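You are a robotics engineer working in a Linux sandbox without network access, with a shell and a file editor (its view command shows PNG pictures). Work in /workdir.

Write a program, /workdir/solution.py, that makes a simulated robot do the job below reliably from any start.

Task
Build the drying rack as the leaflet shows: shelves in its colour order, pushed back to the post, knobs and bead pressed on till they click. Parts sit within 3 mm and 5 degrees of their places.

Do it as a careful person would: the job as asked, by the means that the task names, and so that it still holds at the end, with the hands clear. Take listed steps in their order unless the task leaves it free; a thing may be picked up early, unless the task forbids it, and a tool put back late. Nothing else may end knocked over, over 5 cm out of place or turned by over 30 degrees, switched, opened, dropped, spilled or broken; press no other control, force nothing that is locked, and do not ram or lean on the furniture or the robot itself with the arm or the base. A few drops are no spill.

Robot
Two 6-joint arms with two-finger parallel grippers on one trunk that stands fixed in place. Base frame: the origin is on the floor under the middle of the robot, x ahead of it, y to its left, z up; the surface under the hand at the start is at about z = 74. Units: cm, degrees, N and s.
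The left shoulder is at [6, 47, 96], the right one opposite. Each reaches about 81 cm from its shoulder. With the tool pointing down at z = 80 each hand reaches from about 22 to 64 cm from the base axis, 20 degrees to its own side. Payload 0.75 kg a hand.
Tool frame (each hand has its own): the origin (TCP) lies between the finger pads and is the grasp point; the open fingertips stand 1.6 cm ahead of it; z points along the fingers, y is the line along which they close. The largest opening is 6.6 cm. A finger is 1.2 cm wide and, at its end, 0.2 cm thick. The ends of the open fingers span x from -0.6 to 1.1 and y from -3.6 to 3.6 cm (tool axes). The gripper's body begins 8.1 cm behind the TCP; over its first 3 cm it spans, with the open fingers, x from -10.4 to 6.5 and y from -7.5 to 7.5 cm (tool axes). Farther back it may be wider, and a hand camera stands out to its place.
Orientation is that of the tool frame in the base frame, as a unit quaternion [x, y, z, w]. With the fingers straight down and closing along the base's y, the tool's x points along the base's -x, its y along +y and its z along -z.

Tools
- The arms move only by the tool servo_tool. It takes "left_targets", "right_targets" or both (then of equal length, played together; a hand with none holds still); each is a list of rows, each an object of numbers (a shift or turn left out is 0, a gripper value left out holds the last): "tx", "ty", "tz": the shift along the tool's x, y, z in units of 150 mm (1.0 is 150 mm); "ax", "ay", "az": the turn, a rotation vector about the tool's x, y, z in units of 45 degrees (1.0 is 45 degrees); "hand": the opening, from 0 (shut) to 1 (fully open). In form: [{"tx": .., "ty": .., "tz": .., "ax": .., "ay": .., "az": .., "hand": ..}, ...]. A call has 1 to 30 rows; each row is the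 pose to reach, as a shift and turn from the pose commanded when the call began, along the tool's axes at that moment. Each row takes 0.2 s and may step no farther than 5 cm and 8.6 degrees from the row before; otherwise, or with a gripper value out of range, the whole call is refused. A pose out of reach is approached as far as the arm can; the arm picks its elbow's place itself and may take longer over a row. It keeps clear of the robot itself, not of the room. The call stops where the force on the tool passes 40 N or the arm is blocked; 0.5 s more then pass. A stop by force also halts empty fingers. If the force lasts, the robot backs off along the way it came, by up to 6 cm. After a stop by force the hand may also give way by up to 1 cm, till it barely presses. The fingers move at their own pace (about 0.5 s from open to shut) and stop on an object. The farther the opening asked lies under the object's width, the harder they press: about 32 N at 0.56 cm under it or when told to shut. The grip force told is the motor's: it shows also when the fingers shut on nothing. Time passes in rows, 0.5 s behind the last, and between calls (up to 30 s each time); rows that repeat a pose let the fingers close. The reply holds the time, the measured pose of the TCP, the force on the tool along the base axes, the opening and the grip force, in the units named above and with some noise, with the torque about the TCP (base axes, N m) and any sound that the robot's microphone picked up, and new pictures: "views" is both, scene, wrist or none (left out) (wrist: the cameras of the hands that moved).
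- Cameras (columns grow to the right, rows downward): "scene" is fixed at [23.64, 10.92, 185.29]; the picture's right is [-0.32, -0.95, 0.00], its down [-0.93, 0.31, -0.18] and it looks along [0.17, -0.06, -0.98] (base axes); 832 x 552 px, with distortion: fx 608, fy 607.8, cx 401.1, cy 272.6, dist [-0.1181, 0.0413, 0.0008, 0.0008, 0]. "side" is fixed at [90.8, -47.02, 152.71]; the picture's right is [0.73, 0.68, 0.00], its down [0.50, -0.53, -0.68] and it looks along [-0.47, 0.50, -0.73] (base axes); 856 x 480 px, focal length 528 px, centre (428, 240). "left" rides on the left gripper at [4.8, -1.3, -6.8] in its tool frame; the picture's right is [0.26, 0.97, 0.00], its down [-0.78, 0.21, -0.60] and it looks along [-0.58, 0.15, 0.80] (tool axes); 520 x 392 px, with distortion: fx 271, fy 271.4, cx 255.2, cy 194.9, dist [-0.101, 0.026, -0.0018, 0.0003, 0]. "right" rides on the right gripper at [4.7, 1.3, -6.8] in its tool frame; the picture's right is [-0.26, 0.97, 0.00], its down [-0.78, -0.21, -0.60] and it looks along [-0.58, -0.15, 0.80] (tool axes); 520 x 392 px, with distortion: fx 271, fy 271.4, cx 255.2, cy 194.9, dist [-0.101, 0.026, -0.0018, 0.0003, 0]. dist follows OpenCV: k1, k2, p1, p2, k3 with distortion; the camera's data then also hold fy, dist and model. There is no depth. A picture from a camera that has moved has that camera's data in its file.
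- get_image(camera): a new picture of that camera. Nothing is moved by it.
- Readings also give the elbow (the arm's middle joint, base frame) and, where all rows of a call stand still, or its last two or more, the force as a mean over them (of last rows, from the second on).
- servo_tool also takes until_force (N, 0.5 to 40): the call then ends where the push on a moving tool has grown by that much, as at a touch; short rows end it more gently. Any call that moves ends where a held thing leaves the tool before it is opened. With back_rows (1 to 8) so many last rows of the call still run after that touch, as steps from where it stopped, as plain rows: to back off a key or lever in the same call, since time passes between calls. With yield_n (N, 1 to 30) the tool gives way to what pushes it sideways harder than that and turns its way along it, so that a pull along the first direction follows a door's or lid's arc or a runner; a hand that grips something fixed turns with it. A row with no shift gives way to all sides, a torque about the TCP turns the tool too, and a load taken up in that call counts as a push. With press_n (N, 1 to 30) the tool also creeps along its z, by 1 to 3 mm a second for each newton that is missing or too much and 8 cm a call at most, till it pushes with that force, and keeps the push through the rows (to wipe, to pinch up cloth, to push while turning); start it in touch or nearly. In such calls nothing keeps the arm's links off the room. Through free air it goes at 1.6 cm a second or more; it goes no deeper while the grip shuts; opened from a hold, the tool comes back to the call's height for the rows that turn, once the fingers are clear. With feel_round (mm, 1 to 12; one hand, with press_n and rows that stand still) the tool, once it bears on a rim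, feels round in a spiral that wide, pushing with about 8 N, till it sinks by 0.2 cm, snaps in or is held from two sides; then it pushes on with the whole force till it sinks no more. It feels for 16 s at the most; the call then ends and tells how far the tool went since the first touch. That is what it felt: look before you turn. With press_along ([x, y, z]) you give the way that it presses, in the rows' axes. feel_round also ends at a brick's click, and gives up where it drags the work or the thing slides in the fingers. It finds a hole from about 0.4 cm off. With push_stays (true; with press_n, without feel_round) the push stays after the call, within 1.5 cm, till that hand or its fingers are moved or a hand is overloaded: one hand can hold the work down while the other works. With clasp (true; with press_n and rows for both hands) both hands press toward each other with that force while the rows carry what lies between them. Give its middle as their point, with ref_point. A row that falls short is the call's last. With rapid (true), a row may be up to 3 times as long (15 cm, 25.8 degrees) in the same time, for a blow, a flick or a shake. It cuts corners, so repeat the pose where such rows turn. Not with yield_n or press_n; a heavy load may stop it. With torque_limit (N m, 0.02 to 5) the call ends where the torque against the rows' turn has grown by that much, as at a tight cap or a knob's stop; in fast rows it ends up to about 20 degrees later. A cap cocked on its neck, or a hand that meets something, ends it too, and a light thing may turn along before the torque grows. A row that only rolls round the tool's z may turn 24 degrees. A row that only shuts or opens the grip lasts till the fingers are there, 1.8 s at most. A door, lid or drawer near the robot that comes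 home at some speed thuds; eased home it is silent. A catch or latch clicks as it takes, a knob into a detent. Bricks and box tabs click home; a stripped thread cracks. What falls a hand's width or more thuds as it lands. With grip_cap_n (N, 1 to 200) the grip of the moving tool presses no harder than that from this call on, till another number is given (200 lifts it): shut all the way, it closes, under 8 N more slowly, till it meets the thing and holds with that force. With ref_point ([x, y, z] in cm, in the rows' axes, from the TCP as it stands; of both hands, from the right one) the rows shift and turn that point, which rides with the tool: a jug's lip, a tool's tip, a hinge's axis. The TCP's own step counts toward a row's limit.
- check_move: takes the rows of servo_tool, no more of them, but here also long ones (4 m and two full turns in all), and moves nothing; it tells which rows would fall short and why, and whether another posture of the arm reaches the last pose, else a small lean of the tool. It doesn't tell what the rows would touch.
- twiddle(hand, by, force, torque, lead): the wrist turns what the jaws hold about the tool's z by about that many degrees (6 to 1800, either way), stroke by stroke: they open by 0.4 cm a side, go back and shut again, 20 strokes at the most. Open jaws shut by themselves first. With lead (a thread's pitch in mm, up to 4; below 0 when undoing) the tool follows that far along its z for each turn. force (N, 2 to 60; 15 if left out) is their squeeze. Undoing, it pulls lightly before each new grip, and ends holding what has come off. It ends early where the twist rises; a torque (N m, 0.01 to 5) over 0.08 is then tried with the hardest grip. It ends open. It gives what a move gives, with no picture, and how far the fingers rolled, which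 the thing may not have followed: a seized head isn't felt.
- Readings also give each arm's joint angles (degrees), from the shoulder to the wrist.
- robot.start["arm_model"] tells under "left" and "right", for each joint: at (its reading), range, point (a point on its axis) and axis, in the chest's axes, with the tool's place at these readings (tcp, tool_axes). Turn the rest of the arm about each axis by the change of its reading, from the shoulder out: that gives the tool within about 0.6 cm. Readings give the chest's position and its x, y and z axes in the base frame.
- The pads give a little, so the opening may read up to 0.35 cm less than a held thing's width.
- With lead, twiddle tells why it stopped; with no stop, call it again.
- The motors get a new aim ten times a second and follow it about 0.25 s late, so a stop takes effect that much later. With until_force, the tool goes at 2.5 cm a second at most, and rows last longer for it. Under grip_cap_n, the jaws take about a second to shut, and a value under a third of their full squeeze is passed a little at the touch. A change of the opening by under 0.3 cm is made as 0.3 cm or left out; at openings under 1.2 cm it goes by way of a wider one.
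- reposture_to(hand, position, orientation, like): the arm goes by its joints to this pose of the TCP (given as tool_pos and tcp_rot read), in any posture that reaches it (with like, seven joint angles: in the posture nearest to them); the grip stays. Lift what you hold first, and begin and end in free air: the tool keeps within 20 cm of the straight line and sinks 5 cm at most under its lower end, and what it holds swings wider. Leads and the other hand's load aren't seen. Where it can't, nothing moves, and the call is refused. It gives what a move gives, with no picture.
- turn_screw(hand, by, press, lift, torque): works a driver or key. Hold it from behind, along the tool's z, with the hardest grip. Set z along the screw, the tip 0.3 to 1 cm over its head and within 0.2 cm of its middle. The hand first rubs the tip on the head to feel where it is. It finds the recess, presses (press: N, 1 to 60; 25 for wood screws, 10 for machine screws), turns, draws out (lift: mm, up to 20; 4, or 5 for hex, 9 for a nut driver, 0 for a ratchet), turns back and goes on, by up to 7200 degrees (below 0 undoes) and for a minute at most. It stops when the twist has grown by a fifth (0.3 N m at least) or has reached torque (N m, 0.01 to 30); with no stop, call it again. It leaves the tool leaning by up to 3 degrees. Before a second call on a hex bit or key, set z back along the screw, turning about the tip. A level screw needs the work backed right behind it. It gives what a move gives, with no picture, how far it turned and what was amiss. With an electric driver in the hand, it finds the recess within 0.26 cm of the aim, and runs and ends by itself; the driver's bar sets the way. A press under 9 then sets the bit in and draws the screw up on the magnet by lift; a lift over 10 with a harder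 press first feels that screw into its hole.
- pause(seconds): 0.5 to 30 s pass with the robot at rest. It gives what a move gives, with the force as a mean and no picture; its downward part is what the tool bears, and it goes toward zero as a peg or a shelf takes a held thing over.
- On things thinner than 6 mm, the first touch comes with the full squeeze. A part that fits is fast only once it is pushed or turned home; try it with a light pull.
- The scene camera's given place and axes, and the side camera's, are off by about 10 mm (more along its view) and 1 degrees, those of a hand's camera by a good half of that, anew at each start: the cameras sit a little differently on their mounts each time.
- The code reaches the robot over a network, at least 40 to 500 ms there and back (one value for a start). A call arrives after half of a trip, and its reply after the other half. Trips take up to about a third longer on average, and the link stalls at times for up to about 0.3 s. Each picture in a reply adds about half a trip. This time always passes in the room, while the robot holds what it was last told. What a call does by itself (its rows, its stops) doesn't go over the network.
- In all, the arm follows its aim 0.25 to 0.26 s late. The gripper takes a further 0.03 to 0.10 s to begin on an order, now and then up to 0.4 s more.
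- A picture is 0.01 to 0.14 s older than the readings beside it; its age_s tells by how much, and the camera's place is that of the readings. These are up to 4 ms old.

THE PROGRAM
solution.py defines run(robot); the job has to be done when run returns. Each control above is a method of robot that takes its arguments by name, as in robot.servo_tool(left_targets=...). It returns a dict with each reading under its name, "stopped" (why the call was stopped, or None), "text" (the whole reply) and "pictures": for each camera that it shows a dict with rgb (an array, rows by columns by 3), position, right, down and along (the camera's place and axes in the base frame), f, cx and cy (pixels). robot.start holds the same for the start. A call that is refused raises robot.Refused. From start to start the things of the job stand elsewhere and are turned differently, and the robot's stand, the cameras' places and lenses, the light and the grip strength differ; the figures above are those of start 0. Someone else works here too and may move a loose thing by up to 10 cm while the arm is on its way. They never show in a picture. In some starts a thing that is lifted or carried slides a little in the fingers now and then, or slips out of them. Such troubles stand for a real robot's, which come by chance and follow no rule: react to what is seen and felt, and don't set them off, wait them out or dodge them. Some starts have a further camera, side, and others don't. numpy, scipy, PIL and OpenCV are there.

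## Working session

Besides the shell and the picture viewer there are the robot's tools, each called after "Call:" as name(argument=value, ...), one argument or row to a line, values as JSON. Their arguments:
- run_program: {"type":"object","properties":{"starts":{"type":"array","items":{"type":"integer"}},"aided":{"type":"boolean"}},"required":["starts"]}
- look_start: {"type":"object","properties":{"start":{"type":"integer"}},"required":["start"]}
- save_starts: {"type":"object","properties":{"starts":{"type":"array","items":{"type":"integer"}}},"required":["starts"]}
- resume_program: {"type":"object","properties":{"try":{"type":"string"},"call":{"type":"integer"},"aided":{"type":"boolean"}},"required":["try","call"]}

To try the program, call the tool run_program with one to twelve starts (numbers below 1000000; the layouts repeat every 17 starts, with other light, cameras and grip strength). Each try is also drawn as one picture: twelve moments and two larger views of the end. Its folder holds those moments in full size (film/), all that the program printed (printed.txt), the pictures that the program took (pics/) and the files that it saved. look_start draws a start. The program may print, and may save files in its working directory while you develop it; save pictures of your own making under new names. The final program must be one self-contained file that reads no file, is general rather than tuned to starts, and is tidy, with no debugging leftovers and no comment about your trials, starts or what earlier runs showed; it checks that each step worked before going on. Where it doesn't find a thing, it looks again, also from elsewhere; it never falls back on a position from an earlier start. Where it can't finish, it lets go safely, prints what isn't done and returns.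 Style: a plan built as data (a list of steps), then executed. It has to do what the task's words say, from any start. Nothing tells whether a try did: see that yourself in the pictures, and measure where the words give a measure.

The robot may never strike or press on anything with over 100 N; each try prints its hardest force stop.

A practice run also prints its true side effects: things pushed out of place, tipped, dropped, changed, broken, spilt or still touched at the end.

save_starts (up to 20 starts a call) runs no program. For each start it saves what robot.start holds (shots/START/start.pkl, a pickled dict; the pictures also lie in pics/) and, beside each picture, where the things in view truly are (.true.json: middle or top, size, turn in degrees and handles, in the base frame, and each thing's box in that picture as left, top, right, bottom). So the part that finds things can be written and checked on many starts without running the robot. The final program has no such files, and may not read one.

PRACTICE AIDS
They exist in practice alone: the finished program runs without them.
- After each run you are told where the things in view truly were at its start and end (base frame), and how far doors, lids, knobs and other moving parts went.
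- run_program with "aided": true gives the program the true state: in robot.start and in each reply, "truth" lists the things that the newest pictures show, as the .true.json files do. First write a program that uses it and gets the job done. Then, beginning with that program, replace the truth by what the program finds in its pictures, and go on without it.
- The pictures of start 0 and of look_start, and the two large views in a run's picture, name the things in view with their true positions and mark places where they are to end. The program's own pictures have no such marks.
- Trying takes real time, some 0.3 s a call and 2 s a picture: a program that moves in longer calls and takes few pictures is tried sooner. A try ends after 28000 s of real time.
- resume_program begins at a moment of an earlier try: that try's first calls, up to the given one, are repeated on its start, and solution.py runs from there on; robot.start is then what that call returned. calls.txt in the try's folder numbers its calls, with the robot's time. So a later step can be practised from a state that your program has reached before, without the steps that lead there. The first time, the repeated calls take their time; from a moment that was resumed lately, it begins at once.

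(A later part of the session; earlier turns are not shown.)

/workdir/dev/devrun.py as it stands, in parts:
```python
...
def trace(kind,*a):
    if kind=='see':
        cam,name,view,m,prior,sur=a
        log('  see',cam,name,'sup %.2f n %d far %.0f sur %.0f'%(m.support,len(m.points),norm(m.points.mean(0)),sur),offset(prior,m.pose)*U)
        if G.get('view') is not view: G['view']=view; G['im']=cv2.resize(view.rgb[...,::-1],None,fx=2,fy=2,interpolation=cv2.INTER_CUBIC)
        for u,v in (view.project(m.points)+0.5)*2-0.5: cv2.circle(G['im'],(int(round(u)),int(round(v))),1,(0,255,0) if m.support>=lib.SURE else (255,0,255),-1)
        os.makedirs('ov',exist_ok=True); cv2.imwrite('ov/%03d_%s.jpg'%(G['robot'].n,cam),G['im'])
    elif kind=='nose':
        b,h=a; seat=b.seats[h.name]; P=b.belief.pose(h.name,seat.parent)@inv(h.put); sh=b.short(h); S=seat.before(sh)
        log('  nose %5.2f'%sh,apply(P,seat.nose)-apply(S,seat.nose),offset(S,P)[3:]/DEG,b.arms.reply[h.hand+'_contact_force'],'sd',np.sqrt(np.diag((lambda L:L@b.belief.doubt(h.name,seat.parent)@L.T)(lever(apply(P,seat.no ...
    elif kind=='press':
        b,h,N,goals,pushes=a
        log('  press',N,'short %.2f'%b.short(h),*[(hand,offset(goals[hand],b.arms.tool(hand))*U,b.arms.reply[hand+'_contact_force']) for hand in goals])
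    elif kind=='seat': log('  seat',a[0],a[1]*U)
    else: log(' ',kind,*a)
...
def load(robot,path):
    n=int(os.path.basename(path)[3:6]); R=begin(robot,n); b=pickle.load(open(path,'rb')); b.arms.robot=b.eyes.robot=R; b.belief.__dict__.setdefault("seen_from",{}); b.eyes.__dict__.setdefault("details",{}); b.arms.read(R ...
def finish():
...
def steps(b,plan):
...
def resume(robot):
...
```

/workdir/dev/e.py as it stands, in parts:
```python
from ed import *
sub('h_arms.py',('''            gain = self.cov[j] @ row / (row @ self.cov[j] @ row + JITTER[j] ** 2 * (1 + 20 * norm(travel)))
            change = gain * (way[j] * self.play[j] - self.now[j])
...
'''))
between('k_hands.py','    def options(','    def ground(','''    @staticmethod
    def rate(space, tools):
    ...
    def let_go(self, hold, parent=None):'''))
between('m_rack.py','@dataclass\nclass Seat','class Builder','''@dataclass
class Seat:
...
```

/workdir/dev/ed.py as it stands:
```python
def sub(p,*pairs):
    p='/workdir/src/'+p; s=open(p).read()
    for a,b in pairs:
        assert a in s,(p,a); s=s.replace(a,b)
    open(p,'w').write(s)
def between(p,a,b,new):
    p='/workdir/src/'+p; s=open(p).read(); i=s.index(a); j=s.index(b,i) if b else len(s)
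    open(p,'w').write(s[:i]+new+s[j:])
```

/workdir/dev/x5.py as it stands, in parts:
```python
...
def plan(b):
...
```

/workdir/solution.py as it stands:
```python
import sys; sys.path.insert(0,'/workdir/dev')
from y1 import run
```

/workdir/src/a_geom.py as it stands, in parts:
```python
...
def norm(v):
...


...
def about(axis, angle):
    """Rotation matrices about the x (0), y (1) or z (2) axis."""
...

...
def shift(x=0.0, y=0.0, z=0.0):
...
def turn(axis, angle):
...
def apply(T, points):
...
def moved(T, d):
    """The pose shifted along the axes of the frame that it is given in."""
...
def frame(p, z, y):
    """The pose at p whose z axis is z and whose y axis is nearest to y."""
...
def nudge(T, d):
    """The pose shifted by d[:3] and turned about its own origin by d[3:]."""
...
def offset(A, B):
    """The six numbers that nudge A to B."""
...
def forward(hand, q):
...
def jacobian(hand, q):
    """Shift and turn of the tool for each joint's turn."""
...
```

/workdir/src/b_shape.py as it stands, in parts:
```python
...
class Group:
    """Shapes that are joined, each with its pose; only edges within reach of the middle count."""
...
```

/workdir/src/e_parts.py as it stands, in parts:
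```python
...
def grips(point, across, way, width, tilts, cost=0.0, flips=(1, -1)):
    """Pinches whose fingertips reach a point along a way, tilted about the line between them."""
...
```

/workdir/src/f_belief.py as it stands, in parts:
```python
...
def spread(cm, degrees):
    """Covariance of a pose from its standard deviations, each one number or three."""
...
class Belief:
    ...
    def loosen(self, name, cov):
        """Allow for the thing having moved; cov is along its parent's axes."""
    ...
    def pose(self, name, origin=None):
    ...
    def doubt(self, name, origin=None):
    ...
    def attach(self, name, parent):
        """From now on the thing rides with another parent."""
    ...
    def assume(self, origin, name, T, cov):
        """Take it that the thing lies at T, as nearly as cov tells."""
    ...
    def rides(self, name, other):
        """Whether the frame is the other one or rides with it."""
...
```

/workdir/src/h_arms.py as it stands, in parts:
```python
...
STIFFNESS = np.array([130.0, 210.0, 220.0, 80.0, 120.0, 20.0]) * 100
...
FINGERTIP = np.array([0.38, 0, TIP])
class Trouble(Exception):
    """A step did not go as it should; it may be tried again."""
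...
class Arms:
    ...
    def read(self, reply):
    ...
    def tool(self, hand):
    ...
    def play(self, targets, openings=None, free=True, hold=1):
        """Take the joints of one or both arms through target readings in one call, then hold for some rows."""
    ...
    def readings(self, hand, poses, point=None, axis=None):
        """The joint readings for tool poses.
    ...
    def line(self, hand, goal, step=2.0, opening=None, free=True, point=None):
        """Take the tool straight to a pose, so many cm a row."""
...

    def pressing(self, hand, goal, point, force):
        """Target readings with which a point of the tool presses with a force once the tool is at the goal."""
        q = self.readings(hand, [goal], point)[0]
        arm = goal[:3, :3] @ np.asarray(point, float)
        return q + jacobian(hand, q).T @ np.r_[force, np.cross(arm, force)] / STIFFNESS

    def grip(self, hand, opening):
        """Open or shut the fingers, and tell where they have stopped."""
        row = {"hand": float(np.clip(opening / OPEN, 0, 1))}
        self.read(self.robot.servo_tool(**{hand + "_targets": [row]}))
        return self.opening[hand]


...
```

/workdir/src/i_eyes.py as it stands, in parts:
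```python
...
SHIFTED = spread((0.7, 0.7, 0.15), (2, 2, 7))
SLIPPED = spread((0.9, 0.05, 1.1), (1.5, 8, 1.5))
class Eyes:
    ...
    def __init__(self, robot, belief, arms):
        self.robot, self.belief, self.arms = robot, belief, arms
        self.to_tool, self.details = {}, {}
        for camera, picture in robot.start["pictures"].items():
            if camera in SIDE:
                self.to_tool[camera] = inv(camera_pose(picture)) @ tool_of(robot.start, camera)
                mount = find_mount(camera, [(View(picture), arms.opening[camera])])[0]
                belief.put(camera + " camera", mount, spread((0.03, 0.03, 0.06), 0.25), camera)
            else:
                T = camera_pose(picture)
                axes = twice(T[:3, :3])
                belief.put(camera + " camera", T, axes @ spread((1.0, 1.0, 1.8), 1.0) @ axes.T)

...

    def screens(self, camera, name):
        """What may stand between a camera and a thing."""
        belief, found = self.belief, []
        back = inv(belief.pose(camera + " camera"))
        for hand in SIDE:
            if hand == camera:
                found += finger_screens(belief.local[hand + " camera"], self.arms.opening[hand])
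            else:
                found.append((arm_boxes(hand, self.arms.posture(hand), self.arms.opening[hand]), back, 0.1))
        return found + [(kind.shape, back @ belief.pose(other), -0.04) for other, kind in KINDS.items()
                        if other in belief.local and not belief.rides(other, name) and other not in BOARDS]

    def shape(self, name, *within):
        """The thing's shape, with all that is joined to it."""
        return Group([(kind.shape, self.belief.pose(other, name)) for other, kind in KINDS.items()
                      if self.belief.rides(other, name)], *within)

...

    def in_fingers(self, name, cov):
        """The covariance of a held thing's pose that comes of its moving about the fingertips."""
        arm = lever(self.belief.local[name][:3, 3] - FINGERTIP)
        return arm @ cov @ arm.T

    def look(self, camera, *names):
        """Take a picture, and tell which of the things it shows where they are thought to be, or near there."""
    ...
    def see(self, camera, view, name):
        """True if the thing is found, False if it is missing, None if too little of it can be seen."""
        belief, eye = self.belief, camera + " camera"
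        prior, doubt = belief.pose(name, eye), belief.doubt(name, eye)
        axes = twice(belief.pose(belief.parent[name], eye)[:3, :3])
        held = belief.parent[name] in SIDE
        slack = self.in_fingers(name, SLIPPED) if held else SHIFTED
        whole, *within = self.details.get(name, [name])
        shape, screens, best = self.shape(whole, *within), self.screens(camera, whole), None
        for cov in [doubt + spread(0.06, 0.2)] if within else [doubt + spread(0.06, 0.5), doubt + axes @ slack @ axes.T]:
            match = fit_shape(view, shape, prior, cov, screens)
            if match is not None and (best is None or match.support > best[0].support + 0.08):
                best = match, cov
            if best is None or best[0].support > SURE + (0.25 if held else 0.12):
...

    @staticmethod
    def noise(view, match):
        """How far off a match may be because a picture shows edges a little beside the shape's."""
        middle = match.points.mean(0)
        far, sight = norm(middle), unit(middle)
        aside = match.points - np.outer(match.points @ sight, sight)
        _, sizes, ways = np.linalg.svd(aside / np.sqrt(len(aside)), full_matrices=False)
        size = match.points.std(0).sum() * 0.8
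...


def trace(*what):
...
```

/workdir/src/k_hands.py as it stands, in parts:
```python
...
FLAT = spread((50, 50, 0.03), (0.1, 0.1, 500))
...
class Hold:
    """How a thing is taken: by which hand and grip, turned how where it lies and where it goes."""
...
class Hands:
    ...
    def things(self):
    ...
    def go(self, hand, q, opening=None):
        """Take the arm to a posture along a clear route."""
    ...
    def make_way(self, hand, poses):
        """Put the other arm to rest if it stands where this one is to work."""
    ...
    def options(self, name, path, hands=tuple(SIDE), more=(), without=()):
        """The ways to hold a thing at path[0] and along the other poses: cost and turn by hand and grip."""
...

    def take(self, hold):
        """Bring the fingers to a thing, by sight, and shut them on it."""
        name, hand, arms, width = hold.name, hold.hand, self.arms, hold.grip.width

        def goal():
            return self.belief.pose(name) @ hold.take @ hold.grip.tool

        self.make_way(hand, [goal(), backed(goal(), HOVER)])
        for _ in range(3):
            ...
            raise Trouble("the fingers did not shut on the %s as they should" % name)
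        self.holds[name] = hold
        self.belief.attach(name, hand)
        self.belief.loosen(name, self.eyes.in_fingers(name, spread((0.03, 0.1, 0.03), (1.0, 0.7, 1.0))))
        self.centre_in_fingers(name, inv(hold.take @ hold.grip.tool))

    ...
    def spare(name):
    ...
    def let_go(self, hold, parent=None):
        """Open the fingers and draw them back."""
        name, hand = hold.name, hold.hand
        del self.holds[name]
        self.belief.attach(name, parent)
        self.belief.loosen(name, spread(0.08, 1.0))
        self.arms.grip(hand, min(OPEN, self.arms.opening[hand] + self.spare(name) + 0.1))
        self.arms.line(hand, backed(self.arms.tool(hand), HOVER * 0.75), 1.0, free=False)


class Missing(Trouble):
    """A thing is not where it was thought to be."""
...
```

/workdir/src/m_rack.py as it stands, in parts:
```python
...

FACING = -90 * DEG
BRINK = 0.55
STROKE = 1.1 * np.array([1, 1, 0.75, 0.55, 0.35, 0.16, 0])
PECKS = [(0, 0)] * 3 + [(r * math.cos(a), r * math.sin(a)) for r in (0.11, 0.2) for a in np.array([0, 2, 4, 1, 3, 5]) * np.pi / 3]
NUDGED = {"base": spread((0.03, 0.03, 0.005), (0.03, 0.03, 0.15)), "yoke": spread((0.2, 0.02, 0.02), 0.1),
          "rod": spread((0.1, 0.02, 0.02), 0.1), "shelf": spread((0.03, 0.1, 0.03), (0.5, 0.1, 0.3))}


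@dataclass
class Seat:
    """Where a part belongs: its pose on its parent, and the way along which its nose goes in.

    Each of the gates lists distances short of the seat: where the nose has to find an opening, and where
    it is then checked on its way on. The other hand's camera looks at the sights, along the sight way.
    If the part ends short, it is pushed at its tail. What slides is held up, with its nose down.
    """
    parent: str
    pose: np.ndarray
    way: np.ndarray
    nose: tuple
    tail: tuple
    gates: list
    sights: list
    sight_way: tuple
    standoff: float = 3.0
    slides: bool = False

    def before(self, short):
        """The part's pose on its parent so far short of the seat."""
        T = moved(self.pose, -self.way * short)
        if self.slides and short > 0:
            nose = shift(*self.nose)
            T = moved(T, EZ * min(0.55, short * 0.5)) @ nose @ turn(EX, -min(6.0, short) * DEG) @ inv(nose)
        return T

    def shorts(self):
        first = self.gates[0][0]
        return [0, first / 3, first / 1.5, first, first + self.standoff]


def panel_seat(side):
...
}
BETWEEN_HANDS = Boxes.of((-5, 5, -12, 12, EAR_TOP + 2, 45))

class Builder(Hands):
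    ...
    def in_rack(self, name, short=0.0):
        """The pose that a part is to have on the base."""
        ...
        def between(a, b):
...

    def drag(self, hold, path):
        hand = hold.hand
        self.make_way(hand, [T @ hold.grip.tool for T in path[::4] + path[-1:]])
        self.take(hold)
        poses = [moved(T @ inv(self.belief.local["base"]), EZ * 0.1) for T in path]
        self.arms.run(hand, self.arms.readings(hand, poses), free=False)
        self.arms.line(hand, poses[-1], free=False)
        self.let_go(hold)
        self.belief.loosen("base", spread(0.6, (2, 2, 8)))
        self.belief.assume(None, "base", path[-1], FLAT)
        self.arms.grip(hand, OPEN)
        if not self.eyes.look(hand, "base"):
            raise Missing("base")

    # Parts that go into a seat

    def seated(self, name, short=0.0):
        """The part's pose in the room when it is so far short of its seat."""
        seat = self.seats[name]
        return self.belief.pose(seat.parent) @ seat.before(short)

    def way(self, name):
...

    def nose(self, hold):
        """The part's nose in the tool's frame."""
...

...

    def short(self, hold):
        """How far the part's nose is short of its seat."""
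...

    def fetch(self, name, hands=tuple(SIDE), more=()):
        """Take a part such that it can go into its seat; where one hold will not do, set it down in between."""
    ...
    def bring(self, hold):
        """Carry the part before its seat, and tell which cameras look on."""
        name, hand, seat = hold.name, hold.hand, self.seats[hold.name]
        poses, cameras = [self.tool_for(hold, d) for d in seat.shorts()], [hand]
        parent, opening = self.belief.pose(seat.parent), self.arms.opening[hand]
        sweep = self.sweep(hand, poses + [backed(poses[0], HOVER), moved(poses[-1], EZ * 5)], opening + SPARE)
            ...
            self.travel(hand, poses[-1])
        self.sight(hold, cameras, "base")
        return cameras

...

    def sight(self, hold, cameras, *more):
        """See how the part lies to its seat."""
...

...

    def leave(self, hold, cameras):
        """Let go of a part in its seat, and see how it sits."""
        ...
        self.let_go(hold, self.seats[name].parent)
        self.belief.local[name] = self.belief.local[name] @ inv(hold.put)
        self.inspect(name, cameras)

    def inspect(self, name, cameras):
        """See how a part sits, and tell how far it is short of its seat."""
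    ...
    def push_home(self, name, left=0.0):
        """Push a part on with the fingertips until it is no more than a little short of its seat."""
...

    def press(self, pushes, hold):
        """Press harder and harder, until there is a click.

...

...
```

```bash
cd /workdir/dev; cat > e1.py <<'E'
from ed import *
sub('i_eyes.py',('''        self.to_tool, self.details = {}, {}
''','''        self.to_tool, self.details, self.slack = {}, {}, {}
'''),
('''    def screens(self, camera, name):
        """What may stand between a camera and a thing."""''','''    def screens(self, camera, members):
        """What may stand between a camera and some things."""'''),
('if other in belief.local and not belief.rides(other, name) and other not in BOARDS]','if other in belief.local and other not in (*members, *BOARDS)]'))
between('i_eyes.py','    def shape(self, name','    def in_fingers(','''    def members(self, name):
        """The thing and all that is joined to it, with their poses on it."""
        return {other: self.belief.pose(other, name) for other in KINDS if self.belief.rides(other, name)}

    def mind(self, detail, name, members, middle, reach, cm):
        """Make a frame of the edges within reach of a point of a thing; they may lie so many cm off their place."""
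        self.details[detail] = members, middle, reach
        self.belief.put(detail, np.eye(4), spread(cm, 0.001), name)

''')
sub('i_eyes.py',('''        slack = self.in_fingers(name, SLIPPED) if held else SHIFTED
        whole, *within = self.details.get(name, [name])
        shape, screens, best = self.shape(whole, *within), self.screens(camera, whole), None
''','''        slack = self.in_fingers(name, SLIPPED) if held else self.slack.get(name, SHIFTED)
        members, *within = self.details.get(name) or [self.members(name)]
        shape = Group([(KINDS[other].shape, T) for other, T in members.items()], *within)
        screens, best = self.screens(camera, members), None
'''))
between('m_rack.py','FACING = ','BETWEEN_HANDS','''FACING = -90 * DEG
BRINK = 0.55
STROKE = 1.1 * np.array([1, 1, 0.75, 0.55, 0.35, 0.16, 0])
PECKS = [(0, 0)] * 3 + [(r * math.cos(a), r * math.sin(a)) for r in (0.1, 0.18) for a in np.array([0, 2, 4, 1, 3, 5]) * np.pi / 3]
WIGGLE = [(r * math.cos(a), r * math.sin(a)) for r, a in zip(np.r_[np.linspace(0.08, 0.26, 14), 0.13, 0], np.arange(16) * 0.95)]
NUDGED = {"base": spread((0.03, 0.03, 0.005), (0.03, 0.03, 0.15)), "yoke": spread((0.2, 0.02, 0.02), 0.1),
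          "rod": spread((0.1, 0.02, 0.02), 0.1), "shelf": spread((0.03, 0.1, 0.03), (0.5, 0.1, 0.3))}


@dataclass
class Gate:
    """An opening that a part's nose has to find, so far short of the seat, and where it is checked on its way on.

    The opening is made of the edges within reach of a point of the parent.
    """
    short: float
    stops: tuple
    middle: tuple
    reach: tuple


@dataclass
class Seat:
    """Where a part belongs: its pose on its parent, and the way along which its nose goes in.

    The other hand's camera looks at the sights, along the sight way. If the part ends short,
    it is pushed at its tail. What slides is held up, with its nose down.
    """
    parent: str
    pose: np.ndarray
    way: np.ndarray
    nose: tuple
    tail: tuple
    gates: list
    sights: list
    sight_way: tuple
    standoff: float = 3.0
    slides: bool = False

    def before(self, short):
        """The part's pose on its parent so far short of the seat."""
        T = moved(self.pose, -self.way * short)
        if self.slides and short > 0:
            nose = shift(*self.nose)
            T = moved(T, EZ * min(0.55, short * 0.5)) @ nose @ turn(EX, -min(6.0, short) * DEG) @ inv(nose)
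        return T

    def shorts(self):
        first = self.gates[0].short
        return [0, first / 3, first / 1.5, first, first + self.standoff]


def panel_seat(side):
    x = side * SLOT_X
    return Seat("base", shift(x, SLOT_Y, 0), -EZ, (0, 0, -TENON), (0, 0, EAR_TOP),
                [Gate(TENON, (TENON - 0.5, -0.1), (x, SLOT_Y, 0), (0.8, 3.4, 0.1))],
                [(x, -3.8, 0), (x, 2.2, 0), (x, -6.3, 3), (x, 4.7, 3), (x, -6.3, 9), (0, -7.6, 0)], (side * 0.7, 0.7, -0.6))


def shelf_seat(level):
    z = RAILS[level]
    return Seat("base", shift(0, POST_Y - POST[0] - SHELF_HALF, z), EY, (0, SHELF_HALF, 0), (0, TONGUE_END, 0.2),
                [Gate(11.4, (10.2, 7.5, 4, 1, -0.03), (0, -6.3, z + 1), (7, 1.5, 3))],
                [(x, y, z + 1.6) for y in (-6.6, -10) for x in (-5, 5)], (0, 0.6, -0.8), 1.6, True)


def knob_seat(colour):
    peg = PEG_TOP - SHELF_HIGH
    return Seat(colour + " shelf", shift(0, PEG_Y, SHELF_HIGH + KNOB[1]), -EZ, (0, 0, -KNOB[1]), (0, 0, KNOB[1]),
                [Gate(peg, (peg - 0.45,), (0, PEG_Y, 1), (2, 2, 2))],
                [(0, PEG_Y, PEG_TOP + 0.1), (-1.7, PEG_Y, 1), (1.7, PEG_Y, 1), (-4, -SHELF_HALF, 1), (4, -SHELF_HALF, 1)],
                (0, 0.5, -0.4), 2.2)


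ROD_HIGH = EAR_HOLE - PANEL_TOP - PLATE
EARS = np.array([(x, y, EAR_TOP) for y in (-1.7, 1.7) for x in (-SLOT_X, SLOT_X)])
SEATS = {
    "left panel": panel_seat(-1),
    "right panel": panel_seat(1),
    "post": Seat("base", shift(0, POST_Y, -POST_DEPTH), -EZ, (0, 0, 0), (0, 0, POST[1]),
                 [Gate(POST_DEPTH, (POST_DEPTH - 0.45, 0.1), (0, POST_Y, 0), (1, 1, 0.1))],
                 [(0, POST_Y, 0), (0, POST_Y, 3), (0, POST_Y, 7)], (0, 0.7, -0.7)),
    "yoke": Seat("base", shift(0, SLOT_Y, PANEL_TOP + PLATE), -EZ, (0, 0, -PLATE), (0, 0, PLATE),
                 [Gate(EAR_TOP - PANEL_TOP, (4.3, 3.2, 0), (0, SLOT_Y, EAR_TOP), (8, 2, 3.5))],
                 [*EARS + [0, SLOT_Y, -1.5], *[(x, -3.4, EAR_TOP + 1.2) for x in (-8, 0, 8)]], (0.3, 1, -0.35)),
    "rod": Seat("yoke", frame((-SLOT_X - PLATE, 0, ROD_HIGH), EX, EZ), EX, (0, 0, ROD_LENGTH), (0, 0, -ROD_HEAD),
                [Gate(ROD_LENGTH, (14.1, 13.0, 8.5, 4.2), (-SLOT_X, 0, ROD_HIGH), (1, 2, 2)),
                 Gate(ROD_LENGTH - 2 * SLOT_X, (1.9, 0.8), (SLOT_X, 0, ROD_HIGH), (1, 2, 2))],
                [*[(x, -0.5, ROD_HIGH) for x in (-8.6, -10, -13, 0, 4)], *EARS - EZ * PANEL_TOP, (-8, -2.6, 0), (8, -2.6, 0)],
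                (0.3, 0.9, -0.3), 2.5),
    "bead": Seat("rod", shift(z=ROD_LENGTH - ROD_TIP + BEAD[1]), -EZ, (0, 0, -BEAD[1]), (0, 0, BEAD[1]),
                 [Gate(ROD_TIP, (ROD_TIP - 0.45,), (0, 0, ROD_LENGTH), (0.6, 0.6, 1.6))],
                 [(0, 0, ROD_LENGTH + z) for z in (0.3, 1.5, -3)], (0.1, 0.9, -0.3), 2.5),
}
''')
between('m_rack.py','    def nose(self, hold):','    def short(self','''    def focus(self, hold, gate):
        """Have the eyes mind the part's nose, and the mouth that it has to find."""
        name, seat = hold.name, self.seats[hold.name]
        back = inv(self.in_rack(seat.parent))
        rack = {other: back @ self.in_rack(other) for other in self.eyes.members("base")}
        self.eyes.mind("mouth", seat.parent, rack, gate.middle, gate.reach, (0.1, 0.1, 0.05))
        self.eyes.mind("nose", name, {name: np.eye(4)}, apply(inv(hold.put), seat.nose), 3.5, 0.015)

    def nose(self, hold):
        """The part's nose in the tool's frame."""
        return apply(self.belief.pose("nose", hold.hand) @ inv(hold.put), self.seats[hold.name].nose)

    def tool_for(self, hold, short, aside=(0, 0)):
        """The tool's pose when the part is so far short of its seat, and a little beside its way."""
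        T = self.belief.pose("mouth") @ self.seats[hold.name].before(short) @ hold.put @ inv(self.belief.pose("nose", hold.hand))
        return moved(T, frame((0, 0, 0), self.way(hold.name), (1, 1, 1))[:3, :2] @ aside)

''')
sub('m_rack.py',('''        poses, cameras = [self.tool_for(hold, d) for d in seat.shorts()], [hand]
''','''        self.focus(hold, seat.gates[0])
        poses, cameras = [self.tool_for(hold, d) for d in seat.shorts()], [hand]
'''),('''        self.sight(hold, cameras, "base")
        return cameras''','''        self.sight(hold, cameras, "base", details=["mouth"])
        return cameras'''))
between('m_rack.py','    def sight(self','    def leave(self','''    def sight(self, hold, cameras, *more, details=()):
        """See how the part lies to its seat."""
        name = hold.name
        marks = self.marks(name, *more)
        details = [*details, *["nose"] * bool(KINDS[name].shape.radius > 7 and name != "yoke" and "shelf" not in name)]
        self.belief.loosen(name, self.eyes.in_fingers(name, spread((0.015, 0.005, 0.015), (0.1, 0.3, 0.1))))
        seen = set().union(*[self.eyes.look(camera, *marks, name, *details) for camera in cameras])
        trace("nose", self, hold)
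        if name not in seen:
            raise Trouble("the %s cannot be seen in the fingers" % name)

    def along(self, hold, shorts, aside=(0, 0), free=False):
        """Take the part through points of its way in."""
        poses, way = [self.tool_for(hold, d, aside) for d in shorts], self.way(hold.name)
        point = self.nose(hold) if abs(way[2]) < 0.5 else None
        path = self.arms.readings(hold.hand, poses, point, None if self.seats[hold.name].slides else way)
        self.arms.run(hold.hand, path, free=free)

    def wiggle(self, hold, aside, turned):
        """Move the nose about where it is held up, pressing lightly."""
        way, nose, short = self.way(hold.name), self.nose(hold), self.short(hold)
        poses = [self.tool_for(hold, short, aside + about(2, turned)[:2, :2] @ step) for step in WIGGLE]
        path = self.arms.readings(hold.hand, poses, nose, way)
        self.arms.run(hold.hand, path + self.arms.strained(hold.hand, path[0], nose, way * 1.6), free=False)

    def aim(self, hold, gate, aside, cameras):
        """Draw the nose back and bring it to the brink of an opening, until it is seen to stand before it."""
        for _ in range(3):
            back = np.arange(self.short(hold), gate.short + BRINK + STROKE[0], 0.7)[1:]
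            self.along(hold, np.r_[back, gate.short + BRINK + STROKE], aside, free=True)
            self.sight(hold, cameras)
            miss = self.arms.miss(hold.hand, self.tool_for(hold, self.short(hold), aside), self.nose(hold))
            if norm(miss) < 0.25 and self.short(hold) > gate.short + 0.1:
                break

    def advance(self, hold, gate, short, aside, cameras):
        """Take the part on along its way in; False if something holds it up."""
        for attempt in range(4):
            before = self.short(hold)
            self.along(hold, np.linspace(before, short - 0.05 * attempt, 6 if before - short < 1.5 else 9)[1:], aside)
            trace("nose", self, hold)
            if self.short(hold) < short + 0.25 or abs(self.way(hold.name)[2]) < 0.5:
                self.sight(hold, cameras)
            if self.short(hold) < short + 0.25:
                return True
            if attempt and self.short(hold) > before - 0.1:
                break
            before = self.short(hold)
            self.wiggle(hold, aside, 2.4 * attempt)
            trace("note", "wiggled")
            self.sight(hold, cameras)
            if self.short(hold) < short + 0.25:
                return True
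            if abs(self.short(hold) - gate.short) < 0.1:
                break
        return False

    def insert(self, hold, cameras):
        """Take the part in by sight; where its nose meets a rim, it is drawn back and tried a little aside."""
        for number, gate in enumerate(self.seats[hold.name].gates):
            if number:
                self.focus(hold, gate)
                self.sight(hold, cameras, details=["mouth"])
            for aside in np.array(PECKS):
                trace("note", "peck %s %.1f %s mouth %s" % (hold.name, gate.short, aside, self.belief.local["mouth"][:3, 3]))
                self.aim(hold, gate, aside, cameras)
                if all(self.advance(hold, gate, short, aside, cameras) for short in gate.stops):
                    break
            else:
                raise Trouble("the %s does not go in" % hold.name)

''')
sub('m_rack.py',('''        self.belief.local[name] = self.belief.local[name] @ inv(hold.put)
        self.inspect(name, cameras)
''','''        self.belief.local[name] = self.belief.local[name] @ inv(hold.put)
        self.eyes.slack[name] = spread(0.05 + 0.7 * np.abs(self.seats[name].way), 0.7)
        self.inspect(name, cameras)
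'''))
between('m_rack.py','    def press(self',None,'''    def press(self, hold, backing=None):
        """Press a part on harder and harder, until there is a click; a backing hand presses against it."""
        arms, way = self.arms, self.way(hold.name)
        pushes = {hold.hand: (self.nose(hold), way)}
        if backing:
            pushes[backing] = FINGERTIP, -way
        goals = {hand: arms.tool(hand) for hand in pushes}
        trims = {hand: np.zeros(6) for hand in pushes}
        aims = {hand: self.belief.joints[hand] for hand in pushes}
        start, clicked = goals[hold.hand], False
        for newtons in (2, 4, 6, 8, 10, 12, 14, 16, 18.5, 21, 23.5, 26, 28):
            paths = {}
            goals[hold.hand] = moved(start, -way * (way @ arms.miss(hold.hand, start, pushes[hold.hand][0])))
            for hand, (point, push) in pushes.items():
                trims[hand] += 0.7 * offset(arms.tool(hand), goals[hand])
                aim = arms.readings(hand, [nudge(goals[hand], trims[hand])], point)[0]
                aim = aim + arms.strained(hand, aim, point, push * newtons)
                paths[hand], aims[hand] = list(np.linspace(aims[hand], aim, 4)[1:]), aim
            reply = arms.play(paths, free=False)
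            trace("press", self, hold, newtons, goals, pushes)
            clicked = any(sound in str(reply.get("heard", "")) for sound in ("snap", "click"))
            if clicked or self.short(hold) < -(1.0 if backing else 2.0):
                break
        arms.play({hand: list(np.linspace(aims[hand], self.belief.joints[hand], 7)[1:]) for hand in pushes}, free=False)
        return clicked

    def fit_bead(self):
        """Press the bead onto the rod, whose head the left hand holds against it."""
        apart = [BETWEEN_HANDS.at(self.belief.pose("base"))]
        hold = self.fetch("bead", ["right"], apart)
        cameras = self.bring(hold)
        self.aim(hold, self.seats["bead"].gates[0], (0, 0), cameras)
        ways = self.options("rod", [self.belief.pose("rod")], ["left"], apart)
        if not ways:
            raise Trouble("the left hand cannot hold the rod")
        key = min(ways, key=lambda key: ways[key][0])
        backing = Hold("rod", "left", KINDS["rod"].grips[key[1]], ways[key][1], np.eye(4))
        self.pinch(backing)
        self.insert(hold, ["right"])
        self.press(hold, "left")
        self.leave(hold, ["right"])
        self.withdraw(backing)
        self.inspect("rod", ["left"])
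        self.push_home("rod", 0.1)

    def fit_knob(self, name):
        hold = self.fetch(name)
        cameras = self.bring(hold)
        self.insert(hold, cameras)
        self.press(hold)
        self.sight(hold, cameras)
        self.leave(hold, cameras)
        self.inspect(self.seats[name].parent, cameras)
        self.push_home(self.seats[name].parent)
''')
between('h_arms.py','    def pressing(self','    def grip(self','''    @staticmethod
    def strained(hand, q, point, force):
        """How far the joints' aims have to lead for a point of the tool to press with a force."""
        arm = forward(hand, q)[:3, :3] @ np.asarray(point, float)
        return jacobian(hand, q).T @ np.r_[force, np.cross(arm, force)] / STIFFNESS

''')
sub('k_hands.py',('''    def take(self, hold):
        """Bring the fingers''','''    def pinch(self, hold):
        """Bring the fingers'''),
('''        self.holds[name] = hold
        self.belief.attach(name, hand)
''','''
    def take(self, hold):
        """Pinch a thing; from now on it rides with the hand."""
        name = hold.name
        self.pinch(hold)
        self.holds[name] = hold
        self.belief.attach(name, hold.hand)
'''),
('''        """Open the fingers and draw them back."""
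        name, hand = hold.name, hold.hand
        del self.holds[name]
        self.belief.attach(name, parent)
        self.belief.loosen(name, spread(0.08, 1.0))
        self.arms.grip(hand, min(OPEN, self.arms.opening[hand] + self.spare(name) + 0.1))
''','''        """Leave a held thing where it is."""
        del self.holds[hold.name]
        self.belief.attach(hold.name, parent)
        self.belief.loosen(hold.name, spread(0.08, 1.0))
        self.withdraw(hold)

    def withdraw(self, hold):
        """Open the fingers and draw them back."""
        hand = hold.hand
        self.arms.grip(hand, min(OPEN, self.arms.opening[hand] + self.spare(hold.name) + 0.1))
'''))
E
python e1.py; sed -i 's/b.eyes.__dict__.setdefault("details",{});/b.eyes.__dict__.setdefault("details",{}); b.eyes.__dict__.setdefault("slack",{});/' devrun.py
python - <<'E'
s=open('devrun.py').read()
s=s.replace("P=b.belief.pose(h.name,seat.parent)@inv(h.put)","P=b.belief.pose('nose','mouth')@inv(h.put)").replace("b.belief.doubt(h.name,seat.parent)","b.belief.doubt('nose','mouth')")
open('devrun.py','w').write(s)
E
cat > y2.py <<'E'
from devrun import *
from x5 import plan
def run(robot):
    b,step=resume(robot); P=plan(b); names=[n for n,_ in P]
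    steps(b,P[names.index(step):])
E
sed -i 's/from y1 import run/from y2 import run/' ../solution.py; cat fk.sh fake.py t13.py
```

```text
cd /workdir/dev; S=${1:-t13}; sed 's#/tmp/fk#/tmp/fk2#g' $S.py > /workdir/dev/_b.py; python $S.py 0 1 2 3 4 5 6 7 8 > /tmp/a.txt 2>&1 & python _b.py 9 10 11 12 13 14 15 16 > /tmp/b.txt 2>&1; wait; cat /tmp/a.txt /tmp/b.txt | sed "s/'//g; s/ shelf//g; s/ panel//g; s/left/L/g; s/right/R/g"
"""A kinematic stand-in for the robot, to try the planning."""
import devrun
from devrun import *
class Fake:
    class Refused(Exception): pass
    def __init__(s,layout):
        s.start=pickle.load(open(f'/workdir/shots/{layout}/start.pkl','rb')); s.t=0; s.b=None
        s.q={h:inverse(h,tool_of(s.start,h),joints_of(s.start,h)) for h in SIDE}; s.cmd={h:forward(h,s.q[h]) for h in SIDE}; s.w={h:6.6 for h in SIDE}; s.width=None
    def reply(s):
        r={'time':s.t,'stopped':None,'pictures':{}}
        for h in SIDE:
            T=forward(h,s.q[h]); a=s.q[h]/DEG; g=-SIDE[h]
            r.update({h+'_tool_pos':T[:3,3],h+'_tcp_rot':Rotation.from_matrix(T[:3,:3]).as_quat(),h+'_joint angles':[g*a[0],a[1],0,a[2],g*a[3],a[4],g*a[5]],h+'_grip_width':s.w[h],h+'_gripper_force':0,h+'_contact_force':[0,0,0]})
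        return r
    def servo_tool(s,rapid=False,**kw):
        for h in SIDE:
            rows=kw.get(h+'_targets')
            if not rows: continue
            assert len(rows)<=30; C=s.cmd[h]; last=C
            for r in rows:
                T=C@pose(np.array([r.get(k,0) for k in('tx','ty','tz')])*15,rot(np.array([r.get(k,0) for k in('ax','ay','az')])*45*DEG))
                cm,an=gap(last,T); assert cm<(15 if rapid else 5) and an<(25.8 if rapid else 8.6)*DEG,(cm,an/DEG); last=T
                qc=inverse(h,T,s.q[h])
                if qc is None: log('FAKE out of reach',h); continue
                s.q[h]=np.clip(s.q[h],qc-PLAY,qc+PLAY)
                if 'hand' in r: s.w[h]=r['hand']*6.6 if r['hand']>0 else s.width
            s.cmd[h]=last; n=len(rows)
        s.t+=0.2*n+0.75; return s.reply()
    def get_image(s,camera): s.t+=0.4; return s.reply()
def make(layout):
    F=Fake(layout); R=begin(F); lib.find_mount=lambda h,s:(CAMERA_MOUNT[h],1)
    b=Builder(R); init_from_truth(b,layout)
    def look(cam,*names): R.get_image(camera=cam); return set(names)
    b.eyes.look=look; take=b.take
    def t(hold): F.width=hold.grip.width; return take(hold)
    b.take=t; devrun.save=lambda *a:None
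    return b
from fake import *
import re
os.makedirs('/tmp/fk',exist_ok=True); os.chdir('/tmp/fk')
for layout in map(int,sys.argv[1:]):
    t0=time.time(); b=make(layout)
    if 'red knob' not in b.belief.local: b.belief.put('red knob',flat(30,-55,74.9,0),spread(.1,1))
    for i,c in enumerate(COLOURS): b.seats[c+' shelf']=shelf_seat(i); b.seats[c+' knob']=knob_seat(c)
    b.press=lambda pushes,hold:b.along(hold,[0.2,0]) or True
    def fit(n):
        try: b.fit_bead() if n=='bead' else b.fit_knob(n) if 'knob' in n else b.fit(n)
        except Trouble as e:
            log('note FAIL',n,e); pickle.dump((b.belief,b.arms.opening),open('/tmp/fail_%d_%s.pkl'%(layout,n.replace(' ','_')),'wb')); raise
    plan=[('base',b.square_base)]+[(n,lambda n=n:fit(n)) for n in['left panel','right panel','post','yoke','rod','bead']+[c+k for c in COLOURS for k in(' shelf',' knob')]]
    steps(b,plan); L=open('log.txt').read().split('\n')
    N=[l[l.index('note')+5:] for l in L if 'note' in l]
    B=b.belief.pose('base')
    print(layout,'%.0fs'%(time.time()-t0),'site %.0f %.0f %.0f'%(*B[:2,3],yaw_of(B)/DEG+90),[n[5:] for n in N if n.startswith('site cost')],[re.sub(r' grip \d+| stops 2|choice |cost ','',n) for n in N if n.startswith('choice') and (float(n.split('cost ')[1].split()[0])>2 or 'stops 2' not in n)],[n for n in N if 'no clear' in n or 'FAIL' in n][:2],[l for l in L if 'FAKE' in l][:1],flush=True)
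```

```bash
cd /workdir/dev; sed -i 's/take=b.take/take=b.pinch/; s/b.take=t;/b.pinch=t;/' fake.py; sed -i 's/b.press=lambda pushes,hold:/b.press=lambda hold,backing=None:/' t13.py; time python t13.py 15; tail -5 /tmp/fk/log.txt | cut -c1-200
```

```text
15 61s site 44 -0 -0 ['cost 12.5'] ['post left 2.9', 'blue shelf left 3.6', 'green shelf right 1.4 stops 3'] [] []
 463  640.9   nose  0.50 [0. 0. 0.] [ 0. -0. -0.] [0, 0, 0] sd [0.35 0.49 0.63]
 465  641.7   nose  0.50 [0. 0. 0.] [ 0. -0. -0.] [0, 0, 0] sd [0.36 0.5  0.64]
 468  643.8   nose -0.00 [0. 0. 0.] [ 0. -0. -0.] [0, 0, 0] sd [0.36 0.5  0.64]
 472  647.7   seat red knob [ 0.  0. -0.  0. -0. -0.]
 474  648.5   seat red shelf [ 0.07  0.02 -0.04  0.42  0.75  0.45]
real	1m1.768s
user	0m56.213s
sys	0m5.532s
```

```bash
cd /workdir; for s in 9 6; do awk '/STEP base/{f=1} /STEP left panel/{f=0} f' runs/021_start$s/log.txt | cut -c1-210 | head -22; done; python - <<'E'
import pickle
C=pickle.load(open('/workdir/runs/021_start9/calls.pkl','rb'))
for n,k,kw,r in C[12:21]:
    if k=='servo_tool':
        rows=kw.get('right_targets') or kw.get('left_targets')
        print(n,len(rows),[round(v,3) for v in rows[0].values()],[round(v,3) for v in rows[-1].values()],r['right_tool_pos'],r['right_contact_force'],r['right_grip_width'],r['stopped'])
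E
```

```text
   9   18.5 STEP base
   9   18.5   note site cost 9.6
   9   18.5   note site [43.5   0.   -1.57]
   9   18.5   note drag right 23/23 cost 0.11
  11   51.5   see right base sup 0.77 n 290 far 14 sur 9 [-0.24  0.38  0.14  1.58 -0.61  0.24]
  16   57.8   miss take [ 0.07 -0.   -0.1 ]
  17   58.7   note grip base 2.20 for 2.22, force 29.6
  20   66.0    ! servo_tool stopped in row 1 (right hand): the force on the tool passed its limit at 40 N (the readings are from after the stop); the commanded pose is now the measured one {}
  23   69.0   see right base sup 0.86 n 235 far 14 sur 8 [-0.23 -0.93 -1.08  0.13  8.36 -6.92]
  23   69.0   note drag left 3/3 cost 0.00
  26   75.8   see left base sup 0.88 n 410 far 13 sur 5 [ 0.27  0.35 -0.19 -1.45  0.77  0.59]
  29   80.3   miss take [-0.03  0.12  0.09]
  31   82.3   note grip base 2.20 for 2.22, force 29.8
  37   89.0   see left base sup 0.86 n 404 far 13 sur 1 [-0.01  0.   -0.01 -0.18  0.45 -0.16]
   9   19.8 STEP base
   9   19.8   note site cost 29.0
   9   19.8   note site [45.   -9.   -1.85]
   9   19.8   note drag right 20/20 cost 0.00
  11   52.6   see right base sup 0.87 n 464 far 13 sur 4 [ 0.08 -0.27  0.01  0.13  1.59  0.5 ]
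  14   56.7   miss take [-0.01  0.09  0.07]
  15   57.7   note grip base 2.18 for 2.22, force 30.4
  18   64.4    ! servo_tool stopped in row 1 (right hand): the force on the tool passed its limit at 40 N (the readings are from after the stop); the commanded pose is now the measured one {}
  21   67.5   see right base sup 0.84 n 389 far 14 sur 2 [-0.17 -0.39 -0.41 -0.33 -4.07  5.44]
  21   67.5   note drag right 2/2 cost 0.00
  23   72.1   see right base sup 0.91 n 278 far 13 sur 1 [ 0.03  0.01 -0.06  0.33 -0.02 -0.14]
  26   76.5   miss take [-0.02  0.09  0.17]
  27   77.5   note grip base 2.18 for 2.22, force 29.7
  33   84.2   see right base sup 0.88 n 329 far 13 sur 0 [-0.01  0.06  0.01  0.16 -0.28  0.2 ]
13 3 [-0.007, -0.009, 0.04, 0.007, -0.002, 0.0] [-0.011, -0.013, 0.079, 0.007, -0.001, 0.001] [49.23, -4.59, 78.32] [2.2, 0.9, 1.2] 2.81 None
14 2 [0.015, 0.013, -0.011, -0.015, -0.002, 0.002] [0.015, 0.013, -0.011, -0.015, -0.002, 0.002] [49.08, -4.6, 78.25] [4.1, 3.6, 0.5] 2.81 None
15 2 [0.005, -0.005, 0.005, 0.003, -0.001, 0.001] [0.005, -0.005, 0.005, 0.003, -0.001, 0.001] [49.07, -4.66, 78.17] [4.3, 5.2, 0.4] 2.81 None
16 4 [-0.02, -0.002, 0.051, 0.004, -0.0, -0.009] [-0.019, -0.004, 0.124, 0.003, -0.002, -0.0] [48.91, -4.34, 76.68] [-7.7, -7.8, 3.4] 2.81 None
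17 1 [0.0] [0.0] [48.93, -4.33, 76.66] [-15.5, -13.0, 3.6] 2.2 None
18 24 [0.018, -0.021, -0.114, 0.05, -0.009, 0.099] [0.166, 0.459, -0.048, 0.616, -0.038, 2.29] [42.38, -8.43, 76.89] [-7.7, -8.3, 1.2] 2.59 None
19 2 [-0.01, -0.004, 0.004, -0.007, 0.001, 0.009] [-0.01, -0.004, 0.004, -0.007, 0.001, 0.009] [42.39, -8.37, 76.88] [-6.3, -6.4, 2.3] 2.48 None
20 1 [0.474] [0.474] [42.59, -8.47, 76.89] [-0.1, -1.4, 0.1] 3.17 stopped in row 1 (right hand): the force on the tool passed its limit at 40 N (the readings are from after the stop); the commanded pose is now the measured one
21 7 [0.011, 0.004, -0.07, -0.004, -0.009, -0.023] [0.013, -0.008, -0.357, -0.005, -0.011, -0.023] [41.04, -8.46, 80.9] [7.0, 8.1, -3.5] 3.17 None
```

```bash
cd /workdir/dev; cat > e1.py <<'E'
from ed import *
between('m_rack.py','    def drag(self','    # Parts that go into a seat','''    def drag(self, hold, path):
        """Slide the base along a path. It may twist in the fingers, which are set square to it again to let go."""
        hand = hold.hand
        self.make_way(hand, [T @ hold.grip.tool for T in path[::4] + path[-1:]])
        self.take(hold)
        poses = [moved(T @ inv(self.belief.local["base"]), EZ * 0.1) for T in path]
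        self.arms.run(hand, self.arms.readings(hand, poses), free=False)
        self.arms.line(hand, poses[-1], free=False)
        self.belief.loosen("base", self.eyes.in_fingers("base", spread(0.3, 6)))
        self.belief.attach("base", None)
        self.belief.assume(None, "base", path[-1], FLAT)
        self.eyes.look(hand, "base")
        self.arms.line(hand, self.belief.pose("base") @ hold.grip.tool, 0.4, free=False)
        self.let_go(hold)
        self.belief.loosen("base", spread((0.3, 0.3, 0.1), (1, 1, 3)))
        self.belief.assume(None, "base", path[-1], FLAT)
        self.arms.grip(hand, OPEN)
        if not self.eyes.look(hand, "base"):
            raise Missing("base")

''')
sub('k_hands.py',('min(OPEN, self.arms.opening[hand] + self.spare(hold.name) + 0.1)','min(OPEN, hold.grip.width + self.spare(hold.name))'))
E
python e1.py; sed -i 's/from y2 import run/from x5 import run/' ../solution.py; python t13.py 9
```

```text
9 79s site 43 0 -0 ['cost 8.4'] ['post left 2.8', 'blue shelf left 3.6'] [] []
```

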